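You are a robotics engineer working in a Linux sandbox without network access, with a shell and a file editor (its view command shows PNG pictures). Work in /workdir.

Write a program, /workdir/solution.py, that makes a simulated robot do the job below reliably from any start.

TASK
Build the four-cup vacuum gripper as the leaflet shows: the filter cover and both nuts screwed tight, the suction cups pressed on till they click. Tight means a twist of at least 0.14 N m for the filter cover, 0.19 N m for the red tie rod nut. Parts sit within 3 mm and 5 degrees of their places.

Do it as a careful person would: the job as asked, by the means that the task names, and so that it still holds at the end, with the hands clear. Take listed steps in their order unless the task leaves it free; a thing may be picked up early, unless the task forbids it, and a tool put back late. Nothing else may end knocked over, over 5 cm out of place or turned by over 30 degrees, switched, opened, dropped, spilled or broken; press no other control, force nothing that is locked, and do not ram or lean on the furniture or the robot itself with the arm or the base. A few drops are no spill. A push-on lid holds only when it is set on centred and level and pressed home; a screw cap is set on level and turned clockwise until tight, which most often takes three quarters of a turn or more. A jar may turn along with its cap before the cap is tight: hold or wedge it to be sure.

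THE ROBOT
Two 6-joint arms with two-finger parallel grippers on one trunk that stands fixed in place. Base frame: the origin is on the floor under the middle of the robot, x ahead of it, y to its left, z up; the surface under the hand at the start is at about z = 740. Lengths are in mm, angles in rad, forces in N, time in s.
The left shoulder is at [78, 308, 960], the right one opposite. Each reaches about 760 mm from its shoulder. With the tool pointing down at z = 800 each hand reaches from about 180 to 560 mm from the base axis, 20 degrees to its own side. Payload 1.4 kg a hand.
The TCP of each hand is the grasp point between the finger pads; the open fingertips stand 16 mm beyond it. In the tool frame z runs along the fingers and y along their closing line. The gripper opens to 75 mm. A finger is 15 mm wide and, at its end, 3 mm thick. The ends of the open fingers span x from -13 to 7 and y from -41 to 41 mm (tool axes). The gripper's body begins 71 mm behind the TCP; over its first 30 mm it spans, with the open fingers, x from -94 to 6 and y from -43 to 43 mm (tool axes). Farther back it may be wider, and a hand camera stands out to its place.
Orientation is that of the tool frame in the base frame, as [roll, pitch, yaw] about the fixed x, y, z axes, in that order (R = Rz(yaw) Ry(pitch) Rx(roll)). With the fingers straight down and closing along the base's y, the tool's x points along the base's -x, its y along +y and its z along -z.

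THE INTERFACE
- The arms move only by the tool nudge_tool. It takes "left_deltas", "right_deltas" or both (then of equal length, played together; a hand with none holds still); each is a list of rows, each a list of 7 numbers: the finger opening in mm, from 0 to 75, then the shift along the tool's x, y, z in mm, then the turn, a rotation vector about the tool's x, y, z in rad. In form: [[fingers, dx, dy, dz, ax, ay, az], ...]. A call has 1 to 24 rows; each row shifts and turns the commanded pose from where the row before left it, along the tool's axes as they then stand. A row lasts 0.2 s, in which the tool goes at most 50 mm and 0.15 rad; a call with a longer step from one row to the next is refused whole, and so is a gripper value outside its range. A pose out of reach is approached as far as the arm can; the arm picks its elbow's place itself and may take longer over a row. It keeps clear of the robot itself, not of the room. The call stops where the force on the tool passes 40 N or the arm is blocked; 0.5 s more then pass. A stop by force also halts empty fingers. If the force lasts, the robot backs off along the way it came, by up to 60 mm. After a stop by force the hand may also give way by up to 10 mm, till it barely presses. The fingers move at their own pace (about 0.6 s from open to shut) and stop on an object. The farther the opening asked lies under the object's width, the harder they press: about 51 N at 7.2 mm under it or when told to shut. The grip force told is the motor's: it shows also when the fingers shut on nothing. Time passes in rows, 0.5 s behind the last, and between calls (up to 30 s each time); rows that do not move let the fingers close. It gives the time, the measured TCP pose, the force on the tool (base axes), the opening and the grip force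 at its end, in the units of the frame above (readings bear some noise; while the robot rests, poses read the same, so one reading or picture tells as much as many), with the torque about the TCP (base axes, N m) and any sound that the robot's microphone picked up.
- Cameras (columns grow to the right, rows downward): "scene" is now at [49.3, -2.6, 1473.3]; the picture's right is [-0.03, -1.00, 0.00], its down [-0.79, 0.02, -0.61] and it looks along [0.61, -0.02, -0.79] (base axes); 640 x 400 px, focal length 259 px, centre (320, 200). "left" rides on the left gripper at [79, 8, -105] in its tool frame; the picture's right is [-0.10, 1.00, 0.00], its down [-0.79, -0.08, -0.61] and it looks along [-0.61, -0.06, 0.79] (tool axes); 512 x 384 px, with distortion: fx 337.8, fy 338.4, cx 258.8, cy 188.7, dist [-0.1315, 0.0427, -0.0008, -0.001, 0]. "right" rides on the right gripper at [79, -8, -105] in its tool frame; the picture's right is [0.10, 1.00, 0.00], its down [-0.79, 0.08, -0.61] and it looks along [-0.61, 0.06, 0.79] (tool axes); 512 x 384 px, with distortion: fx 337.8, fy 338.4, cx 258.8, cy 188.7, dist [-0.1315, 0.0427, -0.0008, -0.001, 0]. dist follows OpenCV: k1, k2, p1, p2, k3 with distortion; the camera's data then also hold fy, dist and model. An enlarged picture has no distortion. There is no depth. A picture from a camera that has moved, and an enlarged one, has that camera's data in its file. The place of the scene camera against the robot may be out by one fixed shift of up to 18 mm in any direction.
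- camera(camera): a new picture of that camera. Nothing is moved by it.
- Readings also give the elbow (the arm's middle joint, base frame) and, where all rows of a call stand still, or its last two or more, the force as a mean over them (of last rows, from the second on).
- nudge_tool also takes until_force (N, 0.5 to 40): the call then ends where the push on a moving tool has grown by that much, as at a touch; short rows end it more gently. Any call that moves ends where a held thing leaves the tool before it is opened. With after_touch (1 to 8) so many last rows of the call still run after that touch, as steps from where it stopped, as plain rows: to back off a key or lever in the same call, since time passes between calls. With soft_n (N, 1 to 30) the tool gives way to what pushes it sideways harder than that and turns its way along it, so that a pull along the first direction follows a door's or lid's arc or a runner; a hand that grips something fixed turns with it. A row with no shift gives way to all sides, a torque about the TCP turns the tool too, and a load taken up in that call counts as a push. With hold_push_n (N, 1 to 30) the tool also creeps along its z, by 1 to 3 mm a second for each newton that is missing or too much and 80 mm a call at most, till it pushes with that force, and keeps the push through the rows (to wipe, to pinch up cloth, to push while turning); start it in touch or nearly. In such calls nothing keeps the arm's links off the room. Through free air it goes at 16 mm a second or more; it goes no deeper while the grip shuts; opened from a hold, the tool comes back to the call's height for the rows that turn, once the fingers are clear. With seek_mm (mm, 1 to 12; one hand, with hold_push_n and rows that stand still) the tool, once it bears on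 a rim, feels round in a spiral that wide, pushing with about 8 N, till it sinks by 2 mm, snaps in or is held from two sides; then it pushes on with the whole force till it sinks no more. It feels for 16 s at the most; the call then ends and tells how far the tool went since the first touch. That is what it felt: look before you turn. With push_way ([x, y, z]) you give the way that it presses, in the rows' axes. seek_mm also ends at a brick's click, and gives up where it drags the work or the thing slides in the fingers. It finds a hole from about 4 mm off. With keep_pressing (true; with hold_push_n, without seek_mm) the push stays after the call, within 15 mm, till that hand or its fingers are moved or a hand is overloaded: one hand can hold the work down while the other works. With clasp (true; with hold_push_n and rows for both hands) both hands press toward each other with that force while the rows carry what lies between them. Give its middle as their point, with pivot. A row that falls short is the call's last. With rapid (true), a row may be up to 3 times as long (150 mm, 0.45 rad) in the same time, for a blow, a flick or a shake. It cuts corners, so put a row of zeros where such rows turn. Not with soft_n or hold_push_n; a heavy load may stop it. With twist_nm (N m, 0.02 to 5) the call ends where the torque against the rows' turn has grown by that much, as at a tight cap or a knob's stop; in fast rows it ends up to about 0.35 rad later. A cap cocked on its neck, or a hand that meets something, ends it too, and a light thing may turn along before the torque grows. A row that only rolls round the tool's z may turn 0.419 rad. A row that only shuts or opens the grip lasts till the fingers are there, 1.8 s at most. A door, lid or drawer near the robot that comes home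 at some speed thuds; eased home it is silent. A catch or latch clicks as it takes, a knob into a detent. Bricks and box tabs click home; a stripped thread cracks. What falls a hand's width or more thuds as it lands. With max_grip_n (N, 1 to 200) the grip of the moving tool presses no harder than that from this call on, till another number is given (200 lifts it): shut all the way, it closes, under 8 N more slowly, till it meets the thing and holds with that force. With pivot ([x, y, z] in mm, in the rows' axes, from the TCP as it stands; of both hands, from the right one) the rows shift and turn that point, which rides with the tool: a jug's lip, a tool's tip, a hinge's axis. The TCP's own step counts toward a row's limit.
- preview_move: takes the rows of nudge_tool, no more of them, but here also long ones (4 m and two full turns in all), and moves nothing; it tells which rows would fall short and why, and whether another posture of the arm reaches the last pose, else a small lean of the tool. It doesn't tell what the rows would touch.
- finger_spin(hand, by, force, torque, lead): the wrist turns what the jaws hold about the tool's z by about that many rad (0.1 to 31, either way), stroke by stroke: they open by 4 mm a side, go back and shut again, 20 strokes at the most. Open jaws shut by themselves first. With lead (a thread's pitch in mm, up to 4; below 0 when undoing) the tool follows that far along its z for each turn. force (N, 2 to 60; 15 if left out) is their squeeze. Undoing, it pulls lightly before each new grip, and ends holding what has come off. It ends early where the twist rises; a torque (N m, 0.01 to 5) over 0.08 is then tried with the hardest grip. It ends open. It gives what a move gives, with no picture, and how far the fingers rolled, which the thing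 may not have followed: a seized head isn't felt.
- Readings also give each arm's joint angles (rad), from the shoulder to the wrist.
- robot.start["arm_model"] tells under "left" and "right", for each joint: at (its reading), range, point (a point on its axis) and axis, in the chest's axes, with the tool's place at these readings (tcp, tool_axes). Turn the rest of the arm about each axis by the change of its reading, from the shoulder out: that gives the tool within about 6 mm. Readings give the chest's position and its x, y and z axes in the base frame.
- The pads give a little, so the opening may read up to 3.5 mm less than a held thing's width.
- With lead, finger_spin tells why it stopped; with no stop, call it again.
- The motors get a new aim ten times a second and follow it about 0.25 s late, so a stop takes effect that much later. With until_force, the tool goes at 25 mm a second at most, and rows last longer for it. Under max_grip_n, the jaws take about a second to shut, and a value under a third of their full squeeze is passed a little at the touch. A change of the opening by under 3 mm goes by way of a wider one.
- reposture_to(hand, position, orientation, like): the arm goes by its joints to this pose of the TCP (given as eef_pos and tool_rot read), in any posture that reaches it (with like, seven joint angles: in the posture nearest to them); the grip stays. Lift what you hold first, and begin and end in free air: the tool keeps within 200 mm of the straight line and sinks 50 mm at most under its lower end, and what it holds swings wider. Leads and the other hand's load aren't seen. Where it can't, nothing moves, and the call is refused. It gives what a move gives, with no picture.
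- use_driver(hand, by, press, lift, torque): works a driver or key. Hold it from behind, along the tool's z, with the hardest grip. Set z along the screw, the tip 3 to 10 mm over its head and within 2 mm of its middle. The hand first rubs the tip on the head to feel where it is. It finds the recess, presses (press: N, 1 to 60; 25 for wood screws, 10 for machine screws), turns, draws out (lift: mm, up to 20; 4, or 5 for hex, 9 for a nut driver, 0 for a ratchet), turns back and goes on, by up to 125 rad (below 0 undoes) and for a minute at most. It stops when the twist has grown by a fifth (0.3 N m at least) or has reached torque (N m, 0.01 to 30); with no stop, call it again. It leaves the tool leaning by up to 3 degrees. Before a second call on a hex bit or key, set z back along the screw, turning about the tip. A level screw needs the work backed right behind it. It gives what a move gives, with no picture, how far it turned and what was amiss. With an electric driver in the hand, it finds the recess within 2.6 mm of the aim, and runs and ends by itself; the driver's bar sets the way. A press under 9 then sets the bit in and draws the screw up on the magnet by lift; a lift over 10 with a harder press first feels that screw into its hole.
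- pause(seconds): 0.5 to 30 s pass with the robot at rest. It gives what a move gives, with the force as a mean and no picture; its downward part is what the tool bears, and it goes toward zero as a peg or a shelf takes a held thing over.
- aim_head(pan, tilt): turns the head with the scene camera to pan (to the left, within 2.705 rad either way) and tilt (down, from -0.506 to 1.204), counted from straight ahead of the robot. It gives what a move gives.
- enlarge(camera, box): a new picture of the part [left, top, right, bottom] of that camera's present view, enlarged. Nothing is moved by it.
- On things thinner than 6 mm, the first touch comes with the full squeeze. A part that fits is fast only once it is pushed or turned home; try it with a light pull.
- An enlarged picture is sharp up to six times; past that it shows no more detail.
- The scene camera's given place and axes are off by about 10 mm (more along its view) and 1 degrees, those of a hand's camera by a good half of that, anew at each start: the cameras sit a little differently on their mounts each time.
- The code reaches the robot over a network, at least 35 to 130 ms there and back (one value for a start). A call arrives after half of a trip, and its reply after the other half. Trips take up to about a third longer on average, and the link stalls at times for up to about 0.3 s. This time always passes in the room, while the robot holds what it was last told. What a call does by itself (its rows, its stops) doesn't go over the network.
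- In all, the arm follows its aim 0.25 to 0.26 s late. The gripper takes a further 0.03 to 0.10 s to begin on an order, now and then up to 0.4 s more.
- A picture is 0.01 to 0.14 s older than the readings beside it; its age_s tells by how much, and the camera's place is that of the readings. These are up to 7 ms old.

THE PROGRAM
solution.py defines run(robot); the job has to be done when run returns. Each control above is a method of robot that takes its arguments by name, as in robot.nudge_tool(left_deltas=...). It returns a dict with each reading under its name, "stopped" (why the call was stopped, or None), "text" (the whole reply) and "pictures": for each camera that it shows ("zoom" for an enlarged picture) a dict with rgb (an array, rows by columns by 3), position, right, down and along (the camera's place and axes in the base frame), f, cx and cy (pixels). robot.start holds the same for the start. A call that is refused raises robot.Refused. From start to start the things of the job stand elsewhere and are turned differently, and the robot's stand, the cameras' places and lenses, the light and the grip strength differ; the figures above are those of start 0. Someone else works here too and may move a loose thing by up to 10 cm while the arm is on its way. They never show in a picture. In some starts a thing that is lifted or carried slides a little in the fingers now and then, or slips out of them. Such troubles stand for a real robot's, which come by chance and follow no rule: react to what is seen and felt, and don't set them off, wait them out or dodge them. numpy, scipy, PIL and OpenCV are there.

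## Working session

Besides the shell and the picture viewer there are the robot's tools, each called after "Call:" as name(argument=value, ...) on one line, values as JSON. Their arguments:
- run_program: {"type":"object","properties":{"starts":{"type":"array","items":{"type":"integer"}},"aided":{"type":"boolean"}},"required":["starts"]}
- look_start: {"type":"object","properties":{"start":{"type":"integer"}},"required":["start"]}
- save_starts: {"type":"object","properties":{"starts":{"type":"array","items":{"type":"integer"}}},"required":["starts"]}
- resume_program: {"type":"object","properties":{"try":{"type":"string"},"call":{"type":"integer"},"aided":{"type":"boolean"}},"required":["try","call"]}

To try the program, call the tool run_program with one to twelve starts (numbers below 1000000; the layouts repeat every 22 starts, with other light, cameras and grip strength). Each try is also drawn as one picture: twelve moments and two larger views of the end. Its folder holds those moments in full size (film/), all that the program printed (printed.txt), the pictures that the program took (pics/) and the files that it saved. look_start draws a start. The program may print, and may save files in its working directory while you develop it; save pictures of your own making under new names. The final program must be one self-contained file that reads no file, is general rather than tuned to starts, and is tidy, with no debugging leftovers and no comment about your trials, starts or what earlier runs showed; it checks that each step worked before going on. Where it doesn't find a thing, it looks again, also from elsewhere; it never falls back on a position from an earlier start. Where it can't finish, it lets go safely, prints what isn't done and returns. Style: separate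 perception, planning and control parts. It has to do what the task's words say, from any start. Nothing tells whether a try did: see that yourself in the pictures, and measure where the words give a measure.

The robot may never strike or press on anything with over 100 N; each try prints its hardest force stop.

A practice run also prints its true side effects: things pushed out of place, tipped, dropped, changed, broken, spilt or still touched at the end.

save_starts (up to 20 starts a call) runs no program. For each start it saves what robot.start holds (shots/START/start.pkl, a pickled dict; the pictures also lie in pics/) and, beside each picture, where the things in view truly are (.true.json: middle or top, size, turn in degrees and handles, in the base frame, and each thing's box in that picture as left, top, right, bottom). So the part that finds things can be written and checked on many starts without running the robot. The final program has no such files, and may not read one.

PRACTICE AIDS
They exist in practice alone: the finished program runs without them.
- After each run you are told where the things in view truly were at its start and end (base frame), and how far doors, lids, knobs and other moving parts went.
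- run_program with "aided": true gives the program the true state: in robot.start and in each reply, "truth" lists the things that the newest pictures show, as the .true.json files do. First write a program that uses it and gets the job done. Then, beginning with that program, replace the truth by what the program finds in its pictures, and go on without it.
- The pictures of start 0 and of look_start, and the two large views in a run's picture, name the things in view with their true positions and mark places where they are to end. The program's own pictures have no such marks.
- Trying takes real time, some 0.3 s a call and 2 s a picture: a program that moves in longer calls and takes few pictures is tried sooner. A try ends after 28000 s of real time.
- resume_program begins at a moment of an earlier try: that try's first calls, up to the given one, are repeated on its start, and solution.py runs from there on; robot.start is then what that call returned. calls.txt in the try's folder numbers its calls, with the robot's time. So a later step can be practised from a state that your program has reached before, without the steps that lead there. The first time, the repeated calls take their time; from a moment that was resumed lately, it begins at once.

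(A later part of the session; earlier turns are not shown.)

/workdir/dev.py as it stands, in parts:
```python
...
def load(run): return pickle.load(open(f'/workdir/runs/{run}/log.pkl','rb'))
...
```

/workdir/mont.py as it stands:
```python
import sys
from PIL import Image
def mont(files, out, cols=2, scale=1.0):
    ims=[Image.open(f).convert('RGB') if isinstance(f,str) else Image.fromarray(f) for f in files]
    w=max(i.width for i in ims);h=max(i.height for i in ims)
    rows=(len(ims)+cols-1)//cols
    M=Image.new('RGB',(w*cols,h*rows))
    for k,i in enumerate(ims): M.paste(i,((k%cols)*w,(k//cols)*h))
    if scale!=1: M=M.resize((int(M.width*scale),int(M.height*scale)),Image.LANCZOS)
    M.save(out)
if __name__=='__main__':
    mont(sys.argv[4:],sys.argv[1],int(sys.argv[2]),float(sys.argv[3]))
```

```bash
cd /workdir && ./py -c "
import cv2
im=cv2.imread('runs/025_start25/v0012_scan.jpg'); print(im.shape)
cv2.imwrite('tmp/a.png', cv2.resize(im,None,fx=1400/im.shape[1],fy=1400/im.shape[1],interpolation=cv2.INTER_AREA))"; cat src/e_find.py
```

```text
(716, 2220, 3)


# ======================================================================================
# Perception: finding things by their colours and outlines
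# ======================================================================================

# Colours are log(red / green) and log(blue / green), counted from the colour of the table.
GROUND_COLOUR = {NOTHING: (0, 0), GREEN: (-0.085, -0.085), BEIGE: (0.125, -0.07)}
GREY_COLOUR = vec(0.075, 0.085)
HUES = {BRASS: (0.28, -0.96), RED: (1, 0.03), TEAL: (-1, 0.08), BLUE: (-0.7, 0.7)}
GREYS = (METAL, MIRROR, WIRE, WHITE)
EDGE_WORTH = 3.0
BORDER = 50
UPRIGHT_BONUS = 1.15


def ramp(value, low, high):
    return np.clip((value - low) / (high - low), 0, 1)


def pixel_grid(low, high):
    return np.stack(np.meshgrid(np.arange(low[0], high[0]), np.arange(low[1], high[1])), axis=-1).astype(float)


def window(image, low, high):
    """A rectangle cut from an image, filled with zeros where it lies outside."""
    cut = np.zeros((high[1] - low[1], high[0] - low[0]), np.float32)
    (u0, v0), (u1, v1) = np.maximum(low, 0), np.minimum(high, image.shape[::-1])
    if u1 > u0 and v1 > v0:
        cut[v0 - low[1]:v1 - low[1], u0 - low[0]:u1 - low[0]] = image[v0:v1, u0:u1]
    return cut


def chroma(rgb):
    level = np.log(rgb + 6)
    return level[..., ::2] - level[..., 1:2]


def silhouette(view, bodies):
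    """The materials that some bodies show in a view, and the first and last pixel of their box."""
    corners = view.project(np.concatenate([pose(shape.box_corners) for shape, pose in bodies]))
    low = np.clip(np.floor(corners.min(0)) - 1, -BORDER, view.size + BORDER - 2).astype(int)
    high = np.clip(np.ceil(corners.max(0)) + 2, low + 2, view.size + BORDER).astype(int)
    rays = view.rays(pixel_grid(low, high))
    return cast_all(bodies, view.pose.p, rays.reshape(-1, 3))[1].reshape(rays.shape[:2]), low, high


class Evidence:
    """For each material, how much each pixel of a view speaks for a yet unknown thing made of it.
    It is reckoned on a picture with so many times fewer pixels each way as `factor` says."""

    def __init__(self, view, factor, known=(), table=None):
        self.fine, self.view, self.maps = view, view.reduced(factor), {}
        self.known = np.zeros(self.view.rgb.shape[:2], int)
        self.open = self.view.rgb.max(-1) > 0
        if table:
            self.open &= table.holds(self.view.on_level(pixel_grid((0, 0), self.view.size.astype(int)), TABLE_Z), 1)
        for body in known:
            self.paint(body)
        self.hidden = np.zeros(self.open.shape, bool)
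        for body in self.view.occluders():
            self.hidden |= self.shown(body) > 0
        self.open &= ~self.hidden
        ground = np.zeros(self.known.shape + (2,), np.float32)
        for material, colour in GROUND_COLOUR.items():
            ground[self.known == material] = colour
        colour, bright = chroma(self.view.rgb), np.log(self.view.rgb[..., 1] + 6)
        bare = self.open & ~self.view.glare & (self.known <= BEIGE) & (np.linalg.norm(colour - ground, axis=-1) < 0.05)
        if bare.sum() > 200:
            colour -= np.median((colour - ground)[bare], axis=0)
        self.bright = bright - (np.median(bright[bare]) if bare.sum() > 200 else np.percentile(bright, 75))
        self.likeness = self.likenesses(colour, ground, self.roughness(factor))
        self.edges = self.edge_field(colour) * ~self.hidden[..., None]

    def roughness(self, factor):
        """How much a surface is striped at the scale of a spring's coils."""
        grey = np.log(self.fine.reduced(max(1, factor // 2)).rgb[..., 1] + 6)
        ripple = np.clip(600 * np.abs(grey - cv2.GaussianBlur(grey, (0, 0), 1.3)), 0, 255).astype(np.uint8)
        ripple = cv2.resize(cv2.medianBlur(ripple, 11), self.known.shape[::-1], interpolation=cv2.INTER_AREA)
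        return ramp(ripple / 600, 0.04, 0.11)

    def likenesses(self, colour, ground, rough):
        strength = np.linalg.norm(colour, axis=-1) + 1e-6
        like = {m: ramp(strength, 0.2, 0.45) * ramp(colour @ hue / strength, 0.8, 0.92) for m, hue in HUES.items()}
        toward, pale = GREY_COLOUR - ground, strength < 0.25
        grey = ((colour - ground) * toward).sum(-1) / (toward ** 2).sum(-1) * pale * ramp(colour[..., 1], -0.07, -0.03)
        grey = np.where(self.view.glare, 0.4, grey)
        like[BLACK] = ramp(-self.bright, 0.7, 1.1) * (strength < 0.3)
        like[METAL] = like[WHITE] = like[PAPER] = ramp(grey, 0.15, 0.55) * (1 - like[BLACK]) * (1 - 0.6 * rough)
        like[MIRROR] = ramp(grey, 0.12, 0.45) * ~self.view.glare
        like[WIRE] = pale * np.maximum(rough * ramp(cv2.blur(grey, (3, 3)), -0.15, 0.15), 0.25 * like[MIRROR])
        for material in (GREEN, BEIGE):
            like[material] = ramp(np.linalg.norm(colour - GROUND_COLOUR[material], axis=-1), 0.07, 0.04)
        like[BEIGE] = np.maximum(like[BEIGE], 0.5 * self.view.glare)
        return like

    def edge_field(self, colour):
        """Edge strength times the cosine and the sine of twice the direction across the edge."""
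        layers = np.dstack([self.bright, 1.5 * np.clip(colour, -0.3, 0.3)]).astype(np.float32)
        gx, gy = cv2.Sobel(layers, -1, 1, 0) / 4, cv2.Sobel(layers, -1, 0, 1) / 4
        field = np.dstack([(gx * gx - gy * gy).sum(-1), 2 * (gx * gy).sum(-1)])
        return field / (np.linalg.norm(field, axis=-1, keepdims=True) + 0.12 ** 2)

    def shown(self, body):
        material, low, _ = silhouette(self.view, [body])
        return window(material, -low, self.view.size.astype(int) - low).astype(int)

    def paint(self, body):
        """Enters a body as known."""
        material = self.shown(body)
        self.known = np.where((material > BEIGE) | (self.known == NOTHING), material, self.known)
        self.open &= material != PAPER
        self.maps = {}

    def near(self, materials):
        return cv2.dilate(np.isin(self.known, materials).astype(np.uint8), np.ones((3, 3))) > 0

    def of(self, material):
        if material not in self.maps:
            taken = self.near(range(METAL, PAPER + 1))
            if material in ('cos', 'sin'):
                worth = self.edges[..., int(material == 'sin')] * np.where(taken, 0.3, 1.0)
            else:
                like = self.likeness[material] * ~self.near(GREYS + (HOLE, BLACK) if material in GREYS else [material])
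                doubt = {MIRROR: 0.05, WHITE: 0.6, PAPER: 0.3}.get(material, 1.0)
                worth = (like - (1 - like) * np.where(taken, 0.15, 1.0) * doubt) * self.open
            self.maps[material] = worth.astype(np.float32)
        return self.maps[material]

    def blobs(self, materials, least):
        """The middle pixels of the patches of `least` mm2 or more that nothing known explains, largest first."""
        mask = np.any([self.of(material) > 0.2 for material in materials], axis=0).astype(np.uint8)
        _, _, stats, middles = cv2.connectedComponentsWithStats(cv2.morphologyEx(mask, cv2.MORPH_CLOSE, np.ones((3, 3))))
        found = [(stat[cv2.CC_STAT_AREA] / self.view.scale(self.view.on_level(middle, TABLE_Z + 20)) ** 2, tuple(middle))
                 for stat, middle in zip(stats[1:], middles[1:]) if stat[cv2.CC_STAT_AREA] > 3]
        return [vec(*middle) for area, middle in sorted(found, reverse=True) if area > least]

    def slide(self, bodies, steps, scale, others=()):
        """Slides the image of some bodies by up to so many pixels: the best worth (mm2), its share of
        the greatest possible worth, and the shift that has it."""
        material, low, high = silhouette(self.view, bodies)
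        layers = {m: (material == m).astype(np.float32) for m in np.unique(material) if m not in (NOTHING, HOLE)}
        outline = Outline(self.view, bodies, others, 1.5, 2 - BORDER)
        if not layers or not len(outline):
            return 0.0, 0.0, np.zeros(2)
        shown = window(~self.hidden, low, high)
        greatest = sum((layer * shown).sum() for layer in layers.values()) + len(outline) * 1.5 * EDGE_WORTH * scale
        u, v = np.clip(np.round(outline.pixels).astype(int) - low, 0, high - low - 1).T
        nx, ny = outline.normals.T
        for name, value in (('cos', nx * nx - ny * ny), ('sin', 2 * nx * ny)):
            layers[name] = np.zeros(material.shape, np.float32)
            np.add.at(layers[name], (v, u), value * 1.5 * EDGE_WORTH * scale)
        worth = sum(cv2.matchTemplate(window(self.of(m), low - steps, high + steps), layer, cv2.TM_CCORR)
                    for m, layer in layers.items())
        _, best, _, where = cv2.minMaxLoc(worth)
        return best / scale ** 2, best / greatest, vec(*where) - steps

    def match(self, shape, pose, reach):
        """As slide, for one body that moves on its level by up to `reach` mm; gives its pose last."""
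        middle = pose(shape.middle)
        scale = self.view.scale(middle)
        worth, share, shift = self.slide([(shape, pose)], math.ceil(reach * scale), scale)
        return worth, share, centred_on(self.view, self.view.project(middle) + shift, shape, pose)


class Thing:
    """A thing of some kind at a pose in the base frame."""

    def __init__(self, kind, pose, shape=None):
        self.kind, self.pose, self.shape = kind, pose, shape or kind.shape

    def at(self, pose):
        return Thing(self.kind, pose, self.shape)

    @property
    def body(self):
        return self.shape, self.pose

    @property
    def middle(self):
        return self.pose(self.shape.middle)

    @property
    def lying(self):
        return abs(self.pose.axis[2]) < 0.7

    @property
    def inverted(self):
        return self.pose.axis[2] <= -0.7


def bodies_of(things):
    return [thing.body for thing in things]


def resting_prior(thing, height_error):
    """How far a thing that rests on something may be from a first guess of its pose. The coils of a spring tell no height."""
    if thing.kind is SPRING:
        height_error = 0.15
    if not thing.kind.round:
        return pose_prior((8, 8, height_error), (0.01 * height_error, 0.006 * height_error, 0.1), rot_z(thing.pose.yaw))
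    if thing.lying:
        return pose_prior((5, 5, height_error + 0.5), (0.02, 0.08, 0.25), rot_z(azimuth(thing.pose.axis)))
    return pose_prior((5, 5, height_error), (0.01, 0.01, 0.1))


def ground_level(spots, boards, margin=0.0):
    on_board = [np.all(np.abs(board.pose.inv()(spots)[..., :2]) < BOARD_SIZE / 2 - margin, axis=-1) for board in boards]
    return TABLE_Z + BOARD_TOP * np.any(on_board, axis=0)


def box_surface(low, high, spacing):
    axes = [np.linspace(a, b, math.ceil((b - a) / spacing) + 1) for a, b in zip(low, high)]
    points = np.array(list(itertools.product(*axes)))
    return points[np.any((points == low) | (points == high), axis=1)]


@functools.lru_cache(maxsize=None)
def footprint(kind):
    """Points under a thing that stands upright, in its own frame."""
    low, high = kind.shape.box_corners[[0, -1]]
    points = box_surface(low, (*high[:2], low[2]), 4)
    return points[np.isfinite(kind.shape.cast(1e4 * UP, (points * 0.98 - 1e4 * UP) / 1e4)[0])]


def laid_down(bar, boards, margin):
    """A bar as it comes to rest at its place: on a board, on the table, or slanting from one to the other."""
    flat = Pose(rot_z(bar.pose.yaw), bar.pose.p)
    ground = flat(footprint(bar.kind))
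    ground[:, 2] = ground_level(ground, boards, margin)
    planes = ConvexHull(np.r_[ground, [flat.p - 100 * UP]]).equations
    planes = planes[planes[:, 2] > 0.95]
    rises = -(planes[:, :3] @ flat.p + planes[:, 3]) / planes[:, 2]
    return bar.at(Pose(turn_onto(UP, planes[rises.argmin(), :3]) @ flat.R, flat.p + rises.min() * UP))


def resting_poses(kind, spot):
    poses = [kind.upright(spot)] + ([] if kind.reversible else [kind.inverted(spot)])
    return poses + [kind.lying(spot, k * math.pi / 8) for k in range(8 if kind.reversible else 16)]


def centred_on(view, pixel, shape, pose):
    middle = pose(shape.middle)
    return pose.shifted(view.on_level(pixel, middle[2]) - middle)


class Sighting:
    """A guess at a thing after it has been fitted to a view, and how well it explains that view."""

    def __init__(self, thing, evidence, others, height_error, reaches=(4, 3, 2, 2)):
        view = evidence.fine
        self.fit = fit_edges([view], [thing.body], others, reaches, resting_prior(thing, height_error))
        self.thing = thing.at(self.fit.motion * thing.pose)
        worth, self.share, _ = evidence.match(*self.thing.body, 0)
        length = self.fit.count * OUTLINE_STEP / view.scale(thing.middle)
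        self.worth = worth + 2 * EDGE_WORTH * length * (self.fit.support - 0.45)
        self.worth *= 1.0 if self.thing.lying or self.thing.inverted else UPRIGHT_BONUS


def explain_blob(evidence, pixel, kinds, known, boards, height_error):
    """The best sighting of a round part, of any of the kinds and in any resting pose, near a pixel."""
    level = ground_level(evidence.view.on_level(pixel, TABLE_Z + 20), boards)
    sightings = []
    for kind in kinds:
        tries = [evidence.match(kind.shape, centred_on(evidence.view, pixel, kind.shape, pose), 22)
                 for pose in resting_poses(kind, level * UP)]
        tries = sorted(tries[:2], key=lambda t: -t[0]) + sorted(tries[2:], key=lambda t: -t[0])[:2]
        for worth, _, pose in tries:
            if worth < 0.6 * max(t[0] for t in tries):
                continue
            seen = evidence.view.project(pose(kind.shape.middle))
            for ground in (TABLE_Z, TABLE_Z + BOARD_TOP):
                thing = Thing(kind, centred_on(evidence.view, seen, kind.shape, pose.shifted((ground - level) * UP)))
                if ground_level(thing.middle, boards) == ground:
                    sightings.append(Sighting(thing, evidence, known, height_error))
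    return max(sightings, key=lambda s: s.worth, default=None)


def find_round_parts(evidence, kinds, known, boards, height_error):
    """Explains the coloured and the grey patches of a view one by one; the sightings, best first."""
    found, known = [], list(known)
    for materials in ((TEAL,), (RED,), (BRASS,), GREYS):
        suspects = [kind for kind in kinds if kind.material in materials]
        tried = []
        while suspects and len(tried) < 24:
            fresh = [pixel for pixel in evidence.blobs(materials, 50) if all(norm(pixel - t) > 3 for t in tried)]
            if not fresh:
                break
            tried.append(fresh[0])
            best = explain_blob(evidence, fresh[0], suspects, known, boards, height_error)
            if best and best.share > 0.22 and best.worth > 300:
                found.append(best)
                known.append(best.thing.body)
                evidence.paint(best.thing.body)
    return sorted(found, key=lambda s: -s.worth)


def best_match(evidence, thing, guesses, reach):
    """The best matching pose of a large thing within so many mm of any of the guesses, or None."""
    pose = max([(0.0, 0.0, None)] + [evidence.match(thing.shape, guess, reach) for guess in guesses], key=lambda t: t[0])[2]
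    if pose is None:
        return None
    tries = [evidence.match(thing.shape, Pose(rot_z(turn * RAD) @ pose.R, pose.p), 12) for turn in (-3, -1.5, 0, 1.5, 3)]
    return thing.at(max(tries, key=lambda t: t[0])[2])


def find_large(evidence, thing, yaws, seeds=2):
    """A board, a bar or the flange, sought at the largest patches of its material and where it was last."""
    guesses = [centred_on(evidence.view, pixel, thing.shape, Pose(rot_z(yaw), thing.pose.p))
               for pixel in evidence.blobs([thing.kind.material], 300)[:seeds] for yaw in yaws]
    return best_match(evidence, thing, guesses + [thing.pose] * bool(thing.pose.p[0]), 70)


def sight_bar(evidence, guess, others, boards, height_error):
    """The sighting of a bar from a rough guess at its pose. One at the very edge of a board may lie on it or beside it."""
    bar = Sighting(guess, evidence, others, 6, (16, 12, 8, 6, 4, 3)).thing
    for _ in range(2):
        seen = evidence.view.project(bar.middle)
        guesses = [bar.at(centred_on(evidence.view, seen, *laid_down(bar, boards, margin).body)) for margin in (5.0, 0.0)]
        sighting = max((Sighting(guess, evidence, others, height_error) for guess in guesses),
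                       key=lambda s: s.fit.support - 0.3 * angle_between(s.thing.pose.axis, UP))
        bar = sighting.thing
    return sighting


def refined(view, thing, others=()):
    """A large thing that stands flat on the table, fitted to a view."""
    prior = pose_prior((20, 20, 0.1), (1e-3, 1e-3, 0.1))
    return thing.at(fit_edges([view], [thing.body], others, (12, 8, 6, 4, 3, 2, 2), prior, thing.pose.p).motion * thing.pose)


def level_camera(view, things):
    """The camera pose at which the given things lie flat on the table. Their poses are refined too."""
    fits = [fit_edges([view], [thing.body], bodies_of(t for t in things if t is not thing), (12, 10, 8, 6, 4, 3, 2, 2))
            for thing in things]
    seen = [(fit.motion * thing.pose, np.linalg.cholesky(fit.information + 1e-6 * np.eye(6)).T, thing)
            for fit, thing in zip(fits, things)]
    pivot = np.mean([thing.pose.p for thing in things], axis=0)

    def motion(x):
        return Pose(None, pivot).nudged(vec(0, 0, x[0], x[1], x[2], 0)) * Pose(None, -pivot)

    def flat(x, k):
        return Pose(rot_z(x[5 + 3 * k]), (x[3 + 3 * k], x[4 + 3 * k], TABLE_Z))

    def misfit(x):
        middles = [Pose(None, thing.shape.middle) for thing in things]
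        return np.concatenate([x[:3] / (30, 0.03, 0.03)] + [
            root @ (motion(x) * pose * middles[k]).twist_to(flat(x, k) * middles[k]) for k, (pose, root, _) in enumerate(seen)])

    x = least_squares(misfit, np.r_[0, 0, 0, [v for pose, _, _ in seen for v in (*pose.p[:2], pose.yaw)]],
                      x_scale='jac', loss='soft_l1').x
    for k, thing in enumerate(things):
        thing.pose = flat(x, k)
    return motion(x) * view.pose


def straight_border(points):
    """Slope and offset of the line x = slope * y + offset that most of the (x, y) points lie on."""
    ends = points[np.linspace(0, len(points) - 1, 14).astype(int)]
    lines = [np.polyfit((a[1], b[1]), (a[0], b[0]), 1) for a, b in itertools.combinations(ends, 2) if abs(a[1] - b[1]) > 40]
    close = max((np.abs(np.polyval(line, points[:, 1]) - points[:, 0]) < 4 for line in lines), key=np.sum)
    return np.polyfit(points[close, 1], points[close, 0], 1)


class Table:
    """The table top: a frame in the middle of its front edge with x pointing across it, and its half length."""

    DEPTH = 560.0

    def __init__(self, view):
        x, y = np.meshgrid(np.arange(150.0, 900, 2), np.arange(-900.0, 900, 2), indexing='ij')
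        ground = np.dstack([x, y, np.full(x.shape, TABLE_Z)])
        pixels = view.project(ground)
        rgb = view.sample(cv2.GaussianBlur(view.rgb, (0, 0), 1.5), pixels)
        seen = view.holds(pixels, 4) & (rgb[..., 1] > 0)
        lit = rgb[..., 1] > 0.45 * np.median(rgb[seen][:, 1])
        colour = chroma(rgb)
        top = seen & lit & ((colour.sum(-1) < 0.07) & (np.abs(colour).max(-1) < 0.16))
        _, labels, stats, _ = cv2.connectedComponentsWithStats(
            cv2.morphologyEx(top.astype(np.uint8), cv2.MORPH_OPEN, np.ones((5, 5))))
        top = labels == 1 + stats[1:, cv2.CC_STAT_AREA].argmax()
        columns = np.flatnonzero(top.any(0) & (np.abs(y[0]) < 520))
        slope, offset = straight_border(ground[top.argmax(0)[columns], columns][:, :2])
        frame = Pose(rot_z(-math.atan(slope)), (offset, 0, TABLE_Z))
        right, left = np.percentile(frame.inv()(ground[top])[:, 1], (0.15, 99.85))
        self.frame, self.half = frame * Pose(None, (0, (left + right) / 2, 0)), (left - right) / 2

    def holds(self, points, margin=0.0):
        local = self.frame.inv()(points)
        return (local[..., 0] > margin) & (local[..., 0] < self.DEPTH) & (np.abs(local[..., 1]) < self.half - margin)
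```

View /workdir/tmp/a.png

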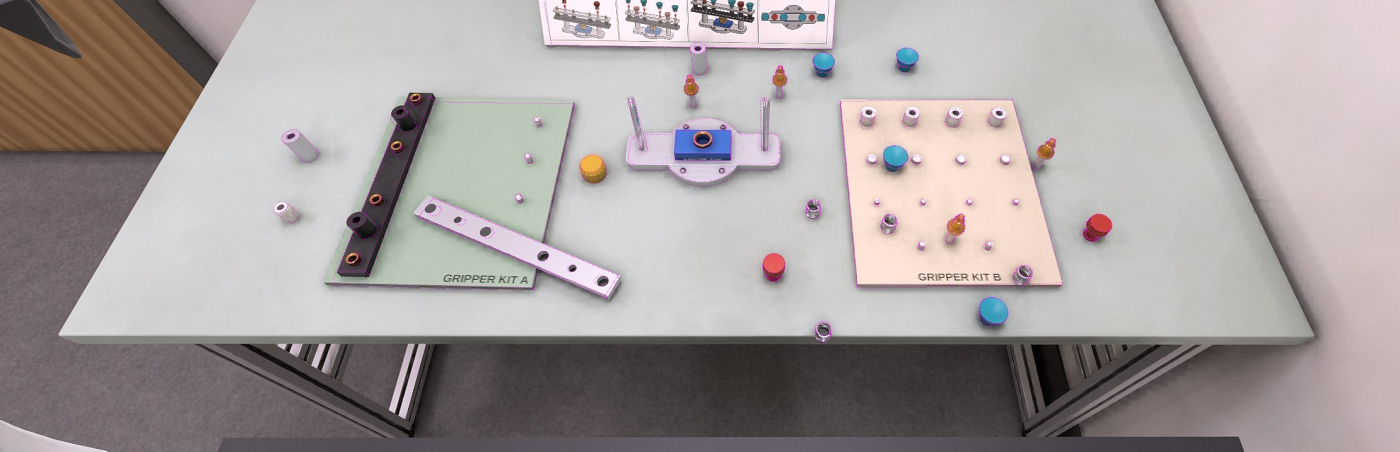

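```bash
cd /workdir && ./py -c "
import cv2
im=cv2.imread('runs/025_start25/v0012_scan.jpg')
cv2.imwrite('tmp/a.png', cv2.resize(im[100:520,480:1280],None,fx=1.8,fy=1.8,interpolation=cv2.INTER_CUBIC))"; cat src/f_calibrate.py; cat dev.py
```

```text
# ======================================================================================
# Perception: where the hands and their cameras truly are
# ======================================================================================

class ArmModel:
    """Takes the joint readings of an arm to the true poses of its tool and its camera. It learns the
    joints' zero errors, their sag under weight, the place of the arm and the seat of the camera."""

    ZEROS, PLACE, SAG, SEAT = slice(0, 6), slice(6, 12), slice(12, 16), slice(16, 22)
    USUAL = np.r_[np.zeros(12), 0.0, 0.0, 0.09, 0.13, np.zeros(6)]
    SPREAD = np.r_[0.02, 0.03, 0.03, 0.05, 0.04, 0.05, [22] * 3, [0.02] * 3, 0.02, 0.02, 0.04, 0.04, [4] * 3, [0.008] * 3]
    ROUGHNESS = vec(0.6, 0.6, 0.6, 0.003, 0.003, 0.003)
    GAZE = Pose(None, (0, 0, 230))

    def __init__(self, hand):
        self.hand = hand
        self.forget()

    def forget(self):
        self.sightings, self.seat_seen, self.seat_weight = [], nominal_mount(self.hand), np.zeros((6, 6))
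        self.adopt(self.USUAL)

    def adopt(self, values):
        self.values = values
        self.place = Pose(None, shoulder(self.hand)).nudged(values[self.PLACE]) * Pose(None, -shoulder(self.hand))
        self.mount = nominal_mount(self.hand).nudged(values[self.SEAT])

    def bend(self, q):
        """How far the joints truly stand from their readings."""
        frames = arm_frames(self.hand, q)
        weight_at = frames[-1]((-40, 0, -90))
        axes = [frames[1].R[:, 1]] * 3 + [SIDE[self.hand] * frames[4].R[:, 0]]
        levers = [axis[1] * (weight_at - frame.p)[0] - axis[0] * (weight_at - frame.p)[1]
                  for axis, frame in zip(axes, frames[1:5])]
        return self.values[self.ZEROS] + np.r_[0, self.values[self.SAG] * levers / 1000, 0]

    def tool(self, q):
        return self.place * tool_pose(self.hand, q + self.bend(q))

    def camera(self, q):
        return self.tool(q) * self.mount

    def joints(self, pose):
        """The readings at which the tool has this pose; NaN if there are none."""
        local = self.place.inv() * pose
        true = joints_for(self.hand, local.R, local.p)
        return true - self.bend(true - self.bend(true))

    def rough_tools(self, q):
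        """As tool, for a stack of readings along a way: the rotations and the positions."""
        R, p = tool_poses(self.hand, q + np.linspace(self.bend(q[0]), self.bend(q[-1]), len(q)))
        return self.place.R @ R, self.place(p)

    def rough_joints(self, R, p):
        """As joints, for a stack of poses and without the sag."""
        back = self.place.inv()
        return joints_for(self.hand, back.R @ R, back(p)) - self.values[self.ZEROS]

    def learn_seat(self, mount, information):
        self.seat_seen, self.seat_weight = mount, np.linalg.cholesky(information + 1e-9 * np.eye(6)).T
        self.refit()

    def learn(self, q, camera, information):
        """Enters a camera pose that was measured at these readings, with its information about the gaze point."""
        spread = np.linalg.inv(information + 1e-6 * np.eye(6)) + np.diag(self.ROUGHNESS ** 2)
        self.sightings.append((q, camera * self.GAZE, np.linalg.cholesky(np.linalg.inv(spread)).T))
        self.refit()

    def misfits(self):
        return [weight @ (self.camera(q) * self.GAZE).twist_to(seen) for q, seen, weight in self.sightings]

    def refit(self):
        def residuals(x):
            self.adopt(self.USUAL + x * self.SPREAD)
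            softened = [m / (1 + m @ m / 25) ** 0.25 for m in self.misfits()]
            return np.concatenate([x, self.seat_weight @ self.mount.twist_to(self.seat_seen)] + softened)

        residuals(least_squares(residuals, (self.values - self.USUAL) / self.SPREAD, method='lm', ftol=1e-4).x)


def camera_shifted(view, shift):
    """The pose of a camera that has been turned so that its picture moves by so many pixels."""
    return Pose(turn_onto(view.rays(view.centre + shift), view.rays(view.centre)) @ view.pose.R, view.pose.p)


def locate_camera(view, landmarks, others, lost):
    """The fit that puts the camera of a view right among known bodies. If it is lost, it first
    slides and turns their image over the picture."""
    if lost:
        evidence, start, tries = Evidence(view, 4), view.pose, []
        for roll in np.arange(-6, 6.1, 1.5) * RAD:
            evidence.view.pose = start * Pose(rot_z(roll))
            worth, _, shift = evidence.slide(landmarks, 20, 0.3)
            tries.append((worth, camera_shifted(evidence.view, shift)))
        view.pose = max(tries, key=lambda t: t[0])[1]
    for reaches in ((16, 12, 10, 8, 6, 5) if lost else (8, 6, 4), (4, 3, 2, 2)):
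        gaze = view.pose * ArmModel.GAZE
        fit = fit_edges([view], landmarks, others, reaches, pose_prior(12, 0.05), gaze.p)
        view.pose = fit.motion.inv() * view.pose
    return fit


def locate_fingers(shots, mount):
    """The seat of a hand's camera from (picture, opening) pairs in which the fingers stand out against
    the table: its pose in the tool frame, the information about it, and the share of edges that agree."""
    views = [(View(picture, mount), [(finger_shape(opening), Pose())]) for picture, opening in shots]
    evidence = Evidence(views[0][0], 1)
    shift = evidence.slide(views[0][1], 40, 20.0)[2]
    seat = mount.shifted(140 * (evidence.view.rays(evidence.view.centre) - evidence.view.rays(evidence.view.centre + shift)))
    prior = pose_prior(4, 0.008)
    for reach in (10, 8, 6, 4, 3, 2, 2, 2):
        rows = []
        for view, fingers in views:
            view.pose = seat
            outline = Outline(view, fingers)
            rows.append((-edge_jacobian(view, outline, seat.p), *find_edges(view, outline, reach)))
        step, information, support = solve_edges(rows, reach, prior, mount.twist_to(seat))
        seat = seat.nudged(step)
    return seat, information, support
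import sys,pickle,glob,os,time
import numpy as np
np.set_printoptions(precision=2,suppress=True,linewidth=200)
for _f in sorted(glob.glob('/workdir/src/*.py')):
    exec(compile(open(_f).read(),_f,'exec'),globals())
from mont import mont
def load(run): return pickle.load(open(f'/workdir/runs/{run}/log.pkl','rb'))
def readpose(r,h): return Pose(Rotation.from_euler('xyz', r[h+'_tool_rot']).as_matrix(), r[h+'_eef_pos'])
def readq(r,h): return np.delete(np.array(r[h+'_joint angles']),2)
def campose(p): return Pose(Rotation.from_matrix(np.c_[p['right'],p['down'],p['along']]).as_matrix(),p['position'])
def draw(view,bodies,others=(),z=1,g=.8,im=None,col=(255,0,255)):
    if im is None:
        im=(255*np.clip(view.rgb/np.percentile(view.rgb,99.5),0,1)**g).astype(np.uint8); im=cv2.resize(im,None,fx=z,fy=z,interpolation=cv2.INTER_CUBIC)
    if bodies:
        o=Outline(view,bodies,others,3)
        for p in (o.pixels+.5)*z-.5: im[int(round(p[1])),int(round(p[0]))]=col
    return im
import io
_h=open('/workdir/exp/hooks.py').read()
exec(_h[_h.index('KINDS = {'):_h.index('def resumed')])
def rec(f):
    d=pickle.load(open(f,'rb')); w=restore_world(World(),d['state']); a=d['state']['arms'][d['hand']]; m=restore_model(ArmModel(d['hand']),a)
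    v=View(d['picture'],Pose(*d['pose']),a['balance'],[(hand_shape(d['width'],0.7),m.mount.inv())])
    return w,m,v,d,_T(a['load'])
```

View /workdir/tmp/a.png

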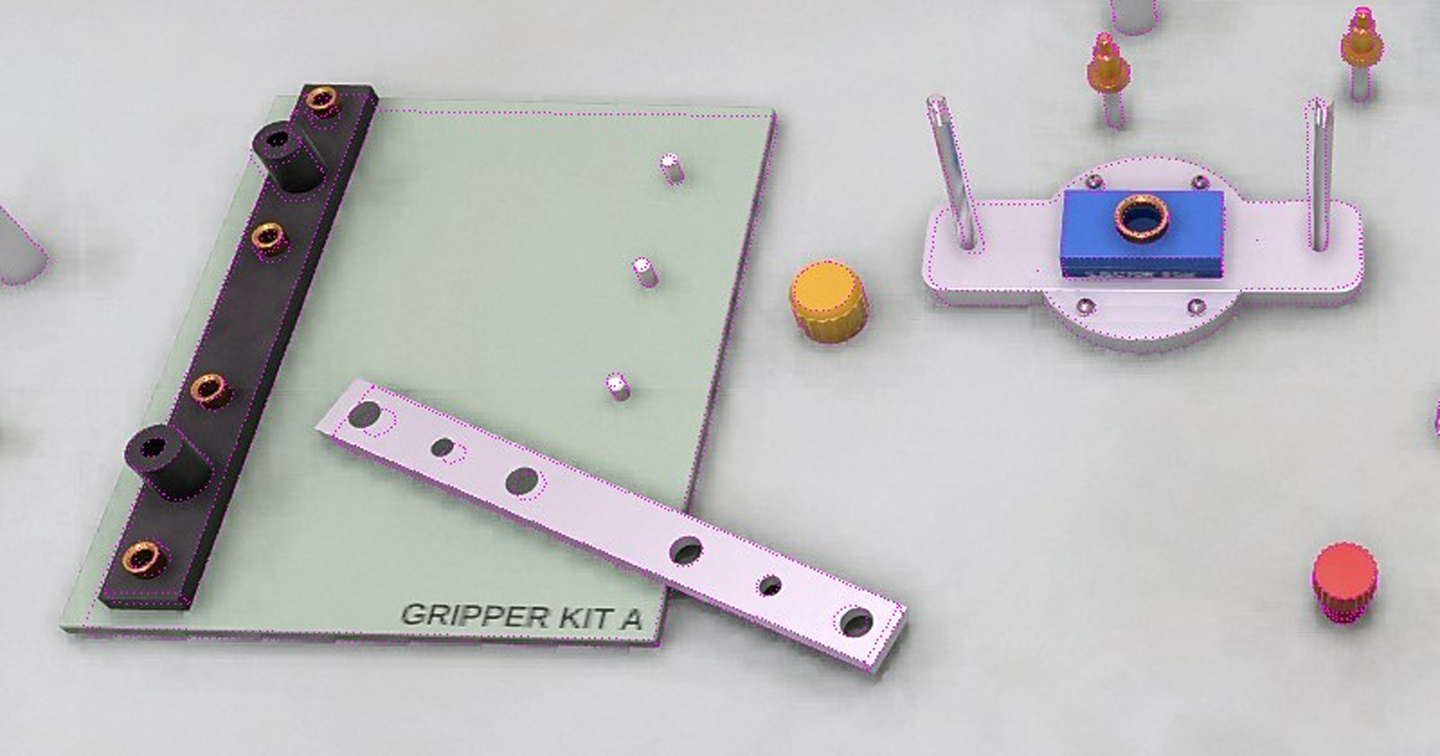

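```bash
cd /workdir && cat src/d_view.py; ls runs/025_start25/pics | head -40
```

```text
# ======================================================================================
# Perception: pictures, and fitting solid models to their edges
# ======================================================================================

OUTLINE_STEP = 4.0


class View:
    """An undistorted picture, the pose of its camera and whatever else hides things in it."""

    def __init__(self, picture, pose, balance=(1, 1, 1), screens=()):
        self.picture, self.balance = picture, balance
        self.rgb = np.asarray(picture['rgb'], np.float32) * np.asarray(balance, np.float32)
        self.glare = picture.get('glare', np.max(picture['rgb'], axis=-1) > 252)
        self.f = float(picture['f'])
        self.centre = vec(picture['cx'] - 0.5, picture['cy'] - 0.5)
        self.size = vec(self.rgb.shape[1], self.rgb.shape[0])
        self.pose = pose
        self.screens = list(screens)
        self.smooth = cv2.GaussianBlur(self.rgb, (0, 0), 0.7)

    def reduced(self, factor):
        """The same view with so many times fewer pixels each way."""
        if factor == 1:
            return self
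        width, height = (self.size // factor).astype(int)

        def shrink(image):
            image = np.asarray(image, np.float32)[:height * factor, :width * factor]
            return cv2.resize(image, (width, height), interpolation=cv2.INTER_AREA)

        picture = {key: self.picture[key] / factor for key in ('f', 'cx', 'cy')}
        picture.update(rgb=shrink(self.picture['rgb']), glare=shrink(self.glare) > 0.6)
        return View(picture, self.pose, self.balance, self.screens)

    def project(self, points):
        local = (np.asarray(points, float) - self.pose.p) @ self.pose.R
        return local[..., :2] / np.maximum(local[..., 2:], 1.0) * self.f + self.centre

    def rays(self, pixels):
        flat = (np.asarray(pixels, float) - self.centre) / self.f
        rays = np.concatenate([flat, np.ones(flat.shape[:-1] + (1,))], axis=-1) @ self.pose.R.T
        return rays / np.linalg.norm(rays, axis=-1, keepdims=True)

    def on_level(self, pixels, z):
        rays = self.rays(pixels)
        return self.pose.p + rays * ((z - self.pose.p[2]) / np.minimum(rays[..., 2:], -0.02))

    def scale(self, point):
        """Pixels per mm at a point."""
        return self.f / max(float((point - self.pose.p) @ self.pose.axis), 30.0)

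    def holds(self, pixels, margin=0.0):
        return np.all((pixels >= margin) & (pixels <= self.size - 1 - margin), axis=-1)

    def sample(self, image, pixels):
        pixels = pixels.astype(np.float32)
        return cv2.remap(image, pixels[..., 0], pixels[..., 1], cv2.INTER_LINEAR, borderMode=cv2.BORDER_REPLICATE)

    def occluders(self):
        """The screens are fixed to the camera; here they are in the base frame."""
        return [(shape, self.pose * pose) for shape, pose in self.screens]


def stitch(pictures):
    """One picture from overlapping enlargements of a camera at rest, with their brightness evened out."""
    first = pictures[0]
    corners = np.round([(first['cx'] - p['cx'], first['cy'] - p['cy']) for p in pictures]).astype(int)
    low = corners.min(0)
    height, width = first['rgb'].shape[:2]
    size = corners.max(0) - low + (width, height)
    canvas, glare = np.zeros((size[1], size[0], 3), np.float32), np.zeros(size[::-1], bool)
    for picture, (u, v) in zip(pictures, corners - low):
        tile, place = picture['rgb'].astype(np.float32), np.s_[v:v + height, u:u + width]
        shared = (canvas[place][..., 1] > 30) & (tile[..., 1] > 30) & (tile.max(-1) < 250) & ~glare[place]
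        glare[place] = tile.max(-1) > 252
        if shared.sum() > 500:
            tile *= np.median(canvas[place][shared][:, 1] / tile[shared][:, 1])
        canvas[place] = tile
    return dict(rgb=canvas, glare=glare, f=first['f'], cx=first['cx'] - low[0], cy=first['cy'] - low[1])


def table_balance(view, ground):
    """The gains that make the table grey, from points most of which lie bare on it."""
    pixels = view.project(ground)
    u, v = pixels[view.holds(pixels, 2)].astype(int).T
    rgb = view.smooth[v, u] / view.balance
    usable = ~view.glare[v, u] & (rgb[:, 1] > 0.6 * np.percentile(rgb[:, 1], 75))
    ratios = np.log((rgb[usable] + 1) / (rgb[usable, 1:2] + 1))
    crowd = (np.linalg.norm(ratios[:, None] - ratios[None, ::5], axis=-1) < 0.025).sum(1)
    return np.exp(-np.median(ratios[np.linalg.norm(ratios - ratios[crowd.argmax()], axis=1) < 0.04], axis=0))


class Outline:
    """Samples of the edges of some bodies that are visible in a view."""

    def __init__(self, view, bodies, others=(), step=OUTLINE_STEP, margin=3):
        eye = view.pose.p
        points, tangents, owner, index = [], [], [], []
        for k, (shape, pose) in enumerate(bodies):
            spacing = 2.0 ** (round(2 * math.log2(step / view.scale(pose(shape.middle)))) / 2)
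            p, t = shape.edges(pose.R.T @ (eye - pose.p), spacing)
            points.append(pose(p))
            tangents.append(t @ pose.R.T)
            owner.append(np.full(len(p), k))
            index.append(np.arange(len(p)))
        points, tangents, owner, index = (np.concatenate(a) for a in (points, tangents, owner, index))
        pixels = view.project(points)
        along = view.project(points + 0.1 * tangents) - pixels
        length = np.linalg.norm(along, axis=1)
        depth = (points - eye) @ view.pose.axis
        keep = np.flatnonzero(view.holds(pixels, margin) & (depth > 30) & (length * depth > 0.025 * view.f))
        points, pixels, owner, index = points[keep], pixels[keep], owner[keep], index[keep]
        normals = along[keep][:, ::-1] * (1, -1) / length[keep, None]
        distance = np.linalg.norm(points - eye, axis=1)
        reach = np.clip(0.25 * view.f / distance, 0.6, 1.5)[:, None]
        everything = list(bodies) + list(others)
        sides = [cast_all(everything, eye, view.rays(pixels + s * reach * normals)) for s in (-1, 1)]
        slack = 0.8 + 2.5 * reach[:, 0] * distance / view.f
        seen = np.maximum(sides[0][0], sides[1][0]) > distance - slack
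        for s in (-1, 1):
            hidden = cast_all(view.occluders(), eye, view.rays(pixels + s * 2.5 * normals))[0]
            seen &= hidden > distance
        self.points, self.pixels, self.normals = points[seen], pixels[seen], normals[seen]
        self.owner, self.index = owner[seen], index[seen]
        self.sides = np.c_[sides[0][1], sides[1][1]][seen]

    def __len__(self):
        return len(self.points)


def edge_contrast(before, after):
    """How much two colours differ, with changes of hue counted more than changes of brightness."""
    change = (after - before) / ((after + before).mean(-1, keepdims=True) / 2 + 20)
    grey = change.mean(-1, keepdims=True)
    hue = after / (after.mean(-1, keepdims=True) + 20) - before / (before.mean(-1, keepdims=True) + 20)
    hue -= hue.mean(-1, keepdims=True)
    return np.sqrt(grey[..., 0] ** 2 + 1.5 * (hue ** 2).sum(-1))


def find_edges(view, outline, reach):
    """For each sample the offset along its normal to the likeliest edge, and that edge's weight."""
    steps = np.arange(-math.ceil(reach) - 3, math.ceil(reach) + 3.1, 0.5)
    pixels = outline.pixels[:, None] + steps[None, :, None] * outline.normals[:, None]
    sideways = 1.3 * outline.normals[:, None, ::-1] * (1, -1)
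    colours = sum(view.sample(view.smooth, pixels + s * sideways) for s in (-1, 0, 1)) / 3
    slope = np.linalg.norm(colours[:, 4:] - colours[:, :-4], axis=2)[:, 1:-1]
    contrast = edge_contrast(colours[:, :-6], colours[:, 6:])
    steps = steps[3:-3]
    strength = contrast / (contrast + 0.12)
    peak = (slope[:, 1:-1] >= slope[:, :-2]) & (slope[:, 1:-1] > slope[:, 2:])
    score = peak * (strength * np.exp(-0.5 * (steps / (0.7 * reach)) ** 2))[:, 1:-1]
    best = score.argmax(1) + 1
    row = np.arange(len(best))
    a, b, c = slope[row, best - 1], slope[row, best], slope[row, best + 1]
    offset = steps[best] + 0.5 * np.clip(0.5 * (a - c) / np.minimum(a - 2 * b + c, -1e-6), -0.5, 0.5)
    weight = np.clip((strength[row, best] - 0.2) / 0.4, 0, 1) * (score.max(1) > 0)
    return offset, weight


def edge_jacobian(view, outline, pivot):
    """How the samples move along their normals as the bodies shift, and turn about the pivot."""
    local = (outline.points - view.pose.p) @ view.pose.R
    n = outline.normals
    gradient = np.c_[n, -(n * local[:, :2]).sum(1) / local[:, 2]] * (view.f / local[:, 2:]) @ view.pose.R.T
    return np.c_[gradient, np.cross(outline.points - pivot, gradient)]


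class Fit:
    """The result of a fit: the motion that was found, how sure it is and how well the edges agree."""

    def __init__(self, motion, information, support, count):
        self.motion, self.information, self.support, self.count = motion, information, support, count


def pose_prior(shift, turn, axes=np.eye(3)):
    """The information matrix for standard deviations along and about the given axes."""
    prior = np.zeros((6, 6))
    prior[:3, :3] = axes @ np.diag(np.ones(3) / np.square(shift)) @ axes.T
    prior[3:, 3:] = axes @ np.diag(np.ones(3) / np.square(turn)) @ axes.T
    return prior


def solve_edges(rows, reach, prior, so_far):
    """One robust step toward the edges found, from (Jacobian, offset, weight) of each view: the step,
    its information and the share of the edges that agree with it."""
    J, offset, weight = (np.concatenate(a) for a in zip(*rows))
    step = np.zeros(6)
    for width in (0.6 * reach, 0.4 * reach, 0.3 * reach):
        w = weight / (1 + ((offset - J @ step) / width) ** 2) ** 2 / (0.5 * reach) ** 2 * min(1.0, 150 / len(J))
        information = (J * w[:, None]).T @ J
        step = np.linalg.solve(information + prior, J.T @ (w * offset) - prior @ so_far)
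    return step, information, float(np.mean(weight * np.exp(-0.5 * (offset - J @ step) ** 2)))


def fit_edges(views, bodies, others=(), reaches=(6, 4, 3, 2, 2), prior=None, pivot=None):
    """Moves the bodies as one till their edges lie on those of the views. prior is the information
    matrix of the motion (shift, and turn about the pivot) around no motion at all."""
    pivot = bodies[0][1](bodies[0][0].middle) if pivot is None else pivot
    prior = pose_prior(30, 0.3) if prior is None else prior
    start = now = Pose(None, pivot)
    information, support, rows = np.zeros((6, 6)), 0.0, []
    for reach in reaches:
        motion, factor = now * start.inv(), 2 ** max(0, math.ceil(math.log2(reach / 8)))
        moved = [(shape, motion * pose) for shape, pose in bodies]
        outlines = [(view, Outline(view, moved, others)) for view in (view.reduced(factor) for view in views)]
        rows = [(edge_jacobian(view, outline, now.p), *find_edges(view, outline, reach / factor))
                for view, outline in outlines if len(outline)]
        if not rows:
            return Fit(motion, information, 0.0, 0)
        step, information, support = solve_edges(rows, reach / factor, prior, start.twist_to(now))
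        now = now.nudged(step)
    return Fit(now * start.inv(), information, support, sum(len(row[1]) for row in rows))
000_left.json
000_left.png
000_right.json
000_right.png
000_scene.json
000_scene.png
004_scene.json
004_scene.png
005_zoom.json
005_zoom.png
006_zoom.json
006_zoom.png
007_zoom.json
007_zoom.png
008_zoom.json
008_zoom.png
009_zoom.json
009_zoom.png
010_zoom.json
010_zoom.png
011_zoom.json
011_zoom.png
012_zoom.json
012_zoom.png
016_zoom.json
016_zoom.png
018_zoom.json
018_zoom.png
019_zoom.json
019_zoom.png
022_zoom.json
022_zoom.png
024_zoom.json
024_zoom.png
027_zoom.json
027_zoom.png
029_zoom.json
029_zoom.png
032_zoom.json
032_zoom.png
```

```bash
cd /workdir && cat tmp/scan.py; cat runs/025_start25/pics/004_scene.json | head -c 600; echo; ls runs/*/v00{09,10,11,12,13,14}_scan.pkl 2>/dev/null | wc -l;  ls -d runs/0{16,17,18,19,20,21,22,23,24,25}* | tr '\n' ' '; ./py -c "
import json,glob
T=json.load(open(glob.glob('/workdir/shots/3/pics/*scene*true.json')[0]))['things']
for t in T: print(t['name'],t['centre'],t.get('yaw'))"
```

```text
from dev import *
def scan(k):
    f=glob.glob(f'/workdir/runs/01[12]_start{k}/scan.pkl')[0]; pic,R,p=pickle.load(open(f,'rb')); pic['rgb']=pic['rgb'].astype(np.float32); return pic,Pose(R,p)
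KINDS={k.name:k for k in BOARDS+[LEAFLET,FLANGE,CARRIER,KEEPER]+list(ROUND_KINDS)}
def dump_world(w): return dict(table=w.table.__dict__,scene=w.scene_pose,things=[(t.kind.name,t.pose) for t in w.things()])
def load_world(k):
    d=pickle.load(open(f'/workdir/tmp/world{k}.pkl','rb')); w=World(); w.table=Table.__new__(Table); w.table.__dict__.update(d['table']); w.scene_pose=d['scene']
    T=[Thing(KINDS[n],p) for n,p in d['things']]; w.boards,w.leaflet,w.assembly,w.loose=T[:2],T[2],T[3],T[4:]; return w
if __name__=='__main__':
    for k in map(int,sys.argv[1:]):
        t0=time.time(); w=World(); v=w.read(*scan(k)); pickle.dump(dump_world(w),open(f'tmp/world{k}.pkl','wb'))
        L=w.table.frame.inv()*w.leaflet.pose
        print(k,'%.0fs'%(time.time()-t0),'front',w.table.frame.p[:2].round(),round(w.table.half),'leaflet',L.p[:2].round(),round(L.yaw/RAD),[(kd.name,w.missing(kd)) for kd in ROUND_KINDS+(CARRIER,KEEPER) if w.missing(kd)],[(t.kind.name,'lying' if t.lying else 'inv') for t in w.loose if t.lying or t.inverted],flush=True)
        cv2.imwrite(f'tmp/scan{k}.jpg',draw(v,w.bodies())[...,::-1],[1,92])
{"position": [41.5, 0.0, 1464.8], "right": [-0.0001, -1.0, 0.0], "down": [-0.8421, 0.0001, -0.5393], "along": [0.5393, -0.0001, -0.8421], "f": 261.9, "cx": 320.0, "cy": 200.0, "age_s": 0.045}
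19
runs/016_start5 runs/016_start7 runs/017_start5 runs/018_start5 runs/019_start7 runs/020_start5 runs/021_start0 runs/021_start10 runs/021_start11 runs/021_start12 runs/021_start17 runs/021_start18 runs/021_start19 runs/021_start2 runs/021_start3 runs/021_start5 runs/021_start6 runs/021_start7 runs/022_start0 runs/022_start10 runs/022_start11 runs/022_start12 runs/022_start17 runs/022_start18 runs/022_start19 runs/022_start2 runs/022_start3 runs/022_start5 runs/022_start6 runs/022_start7 runs/023_start5 runs/023_start7 runs/024_start5 runs/025_start22 runs/025_start23 runs/025_start24 runs/025_start25 runs/025_start26 runs/025_start30 runs/025_start31 runs/025_start35 runs/025_start36 runs/025_start37 runs/025_start38 runs/025_start41 gripper flange [547.0, 50.0, 796.0] -90.0
filter element [447.0, 548.0, 753.0] 22.0
spacer tube [696.0, 62.0, 762.0] -7.0
spacer tube [540.0, 561.0, 762.0] 101.0
carrier bar [499.0, 439.0, 766.0] -1.0
keeper bar [404.0, 267.0, 752.0] 66.0
coil spring [457.0, -88.0, 750.0] 137.0
cup plunger [629.0, 69.0, 770.0] -28.0
coil spring [298.0, -92.0, 750.0] 137.0
cup plunger [646.0, -50.0, 770.0] -52.0
coil spring [432.0, -178.0, 758.0] -169.0
cup plunger [413.0, -249.0, 778.0] 145.0
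coil spring [364.0, -325.0, 758.0] -141.0
cup plunger [527.0, -384.0, 770.0] -2.0
filter cover [515.0, 189.0, 752.0] 41.0
red tie rod nut [373.0, -38.0, 755.0] 166.0
```

```bash
cd /workdir && grep -n "SETBACK\|TAKE BACK\|TIGHTEN\|CHECKPOINT" runs/025_start30/log.txt | cut -c1-200 | tail -60
```

```text
5:[74 119s] CHECKPOINT ready
21:[108 180s] CHECKPOINT before filter element 0.0
42:[148 242s] CHECKPOINT before filter cover 0.0
57:[175 297s] CHECKPOINT screw filter cover left
116:[306 509s] TIGHTEN 9.0 [0.13 0.17 0.23 0.18 0.16 0.25 0.4 ] [ 0.56  0.28 -0.71] [0.2 0.2 3. ] 
119:[311 514s] CHECKPOINT before spacer -80.0
132:[333 548s] CHECKPOINT before spacer 80.0
147:[362 602s] TAKE BACK 21.1 21.2
157:[379 637s] CHECKPOINT before carrier bar 0.0
169:[400 671s] CHECKPOINT before spring -40.0
172:[403 680s] SETBACK the spring is not where it was
187:[440 729s] CHECKPOINT before spring 40.0
201:[466 774s] CHECKPOINT before spring -120.0
234:[540 889s] CHECKPOINT before spring 120.0
272:[629 1027s] CHECKPOINT before plunger -40.0
285:[653 1069s] CHECKPOINT before plunger 40.0
299:[677 1107s] CHECKPOINT before plunger -120.0
312:[699 1141s] CHECKPOINT before plunger 120.0
335:[740 1217s] TAKE BACK 18.5 18.5
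344:[755 1236s] CHECKPOINT before keeper bar 0.0
357:[780 1286s] CHECKPOINT before nut -80.0
372:[809 1350s] CHECKPOINT screw nut right
495:[1086 1796s] SETBACK the nut does not get tight
525:[1169 1920s] TIGHTEN 9.0 [0.1  0.14 0.15 0.29 0.31 0.33] [-1.62 -0.03 -2.25] [-0.3  0.5  2.8] 
528:[1174 1925s] CHECKPOINT before nut 80.0
550:[1222 2013s] CHECKPOINT screw nut left
603:[1341 2313s] TIGHTEN 9.0 [0.06 0.12 0.19 0.17 0.24 0.22 0.32 0.35] [ 0.2  -0.41 -0.97] [-0.1  0.5  3.4] 
606:[1346 2318s] CHECKPOINT before suction cup -40.0
619:[1368 2353s] CHECKPOINT before suction cup 40.0
632:[1390 2385s] CHECKPOINT before suction cup -120.0
645:[1413 2422s] CHECKPOINT before suction cup 120.0
695:[1490 2618s] SETBACK the flange is not where it was
702:[1503 2640s] SETBACK the suction cup is not where it was
703:[1514 2647s] SETBACK the flange, a board or the leaflet is not in view
704:[1524 2650s] SETBACK the flange, a board or the leaflet is not in view
705:[1534 2654s] SETBACK the flange, a board or the leaflet is not in view
706:[1544 2657s] SETBACK the flange, a board or the leaflet is not in view
```

View /workdir/runs/025_start30/film.png

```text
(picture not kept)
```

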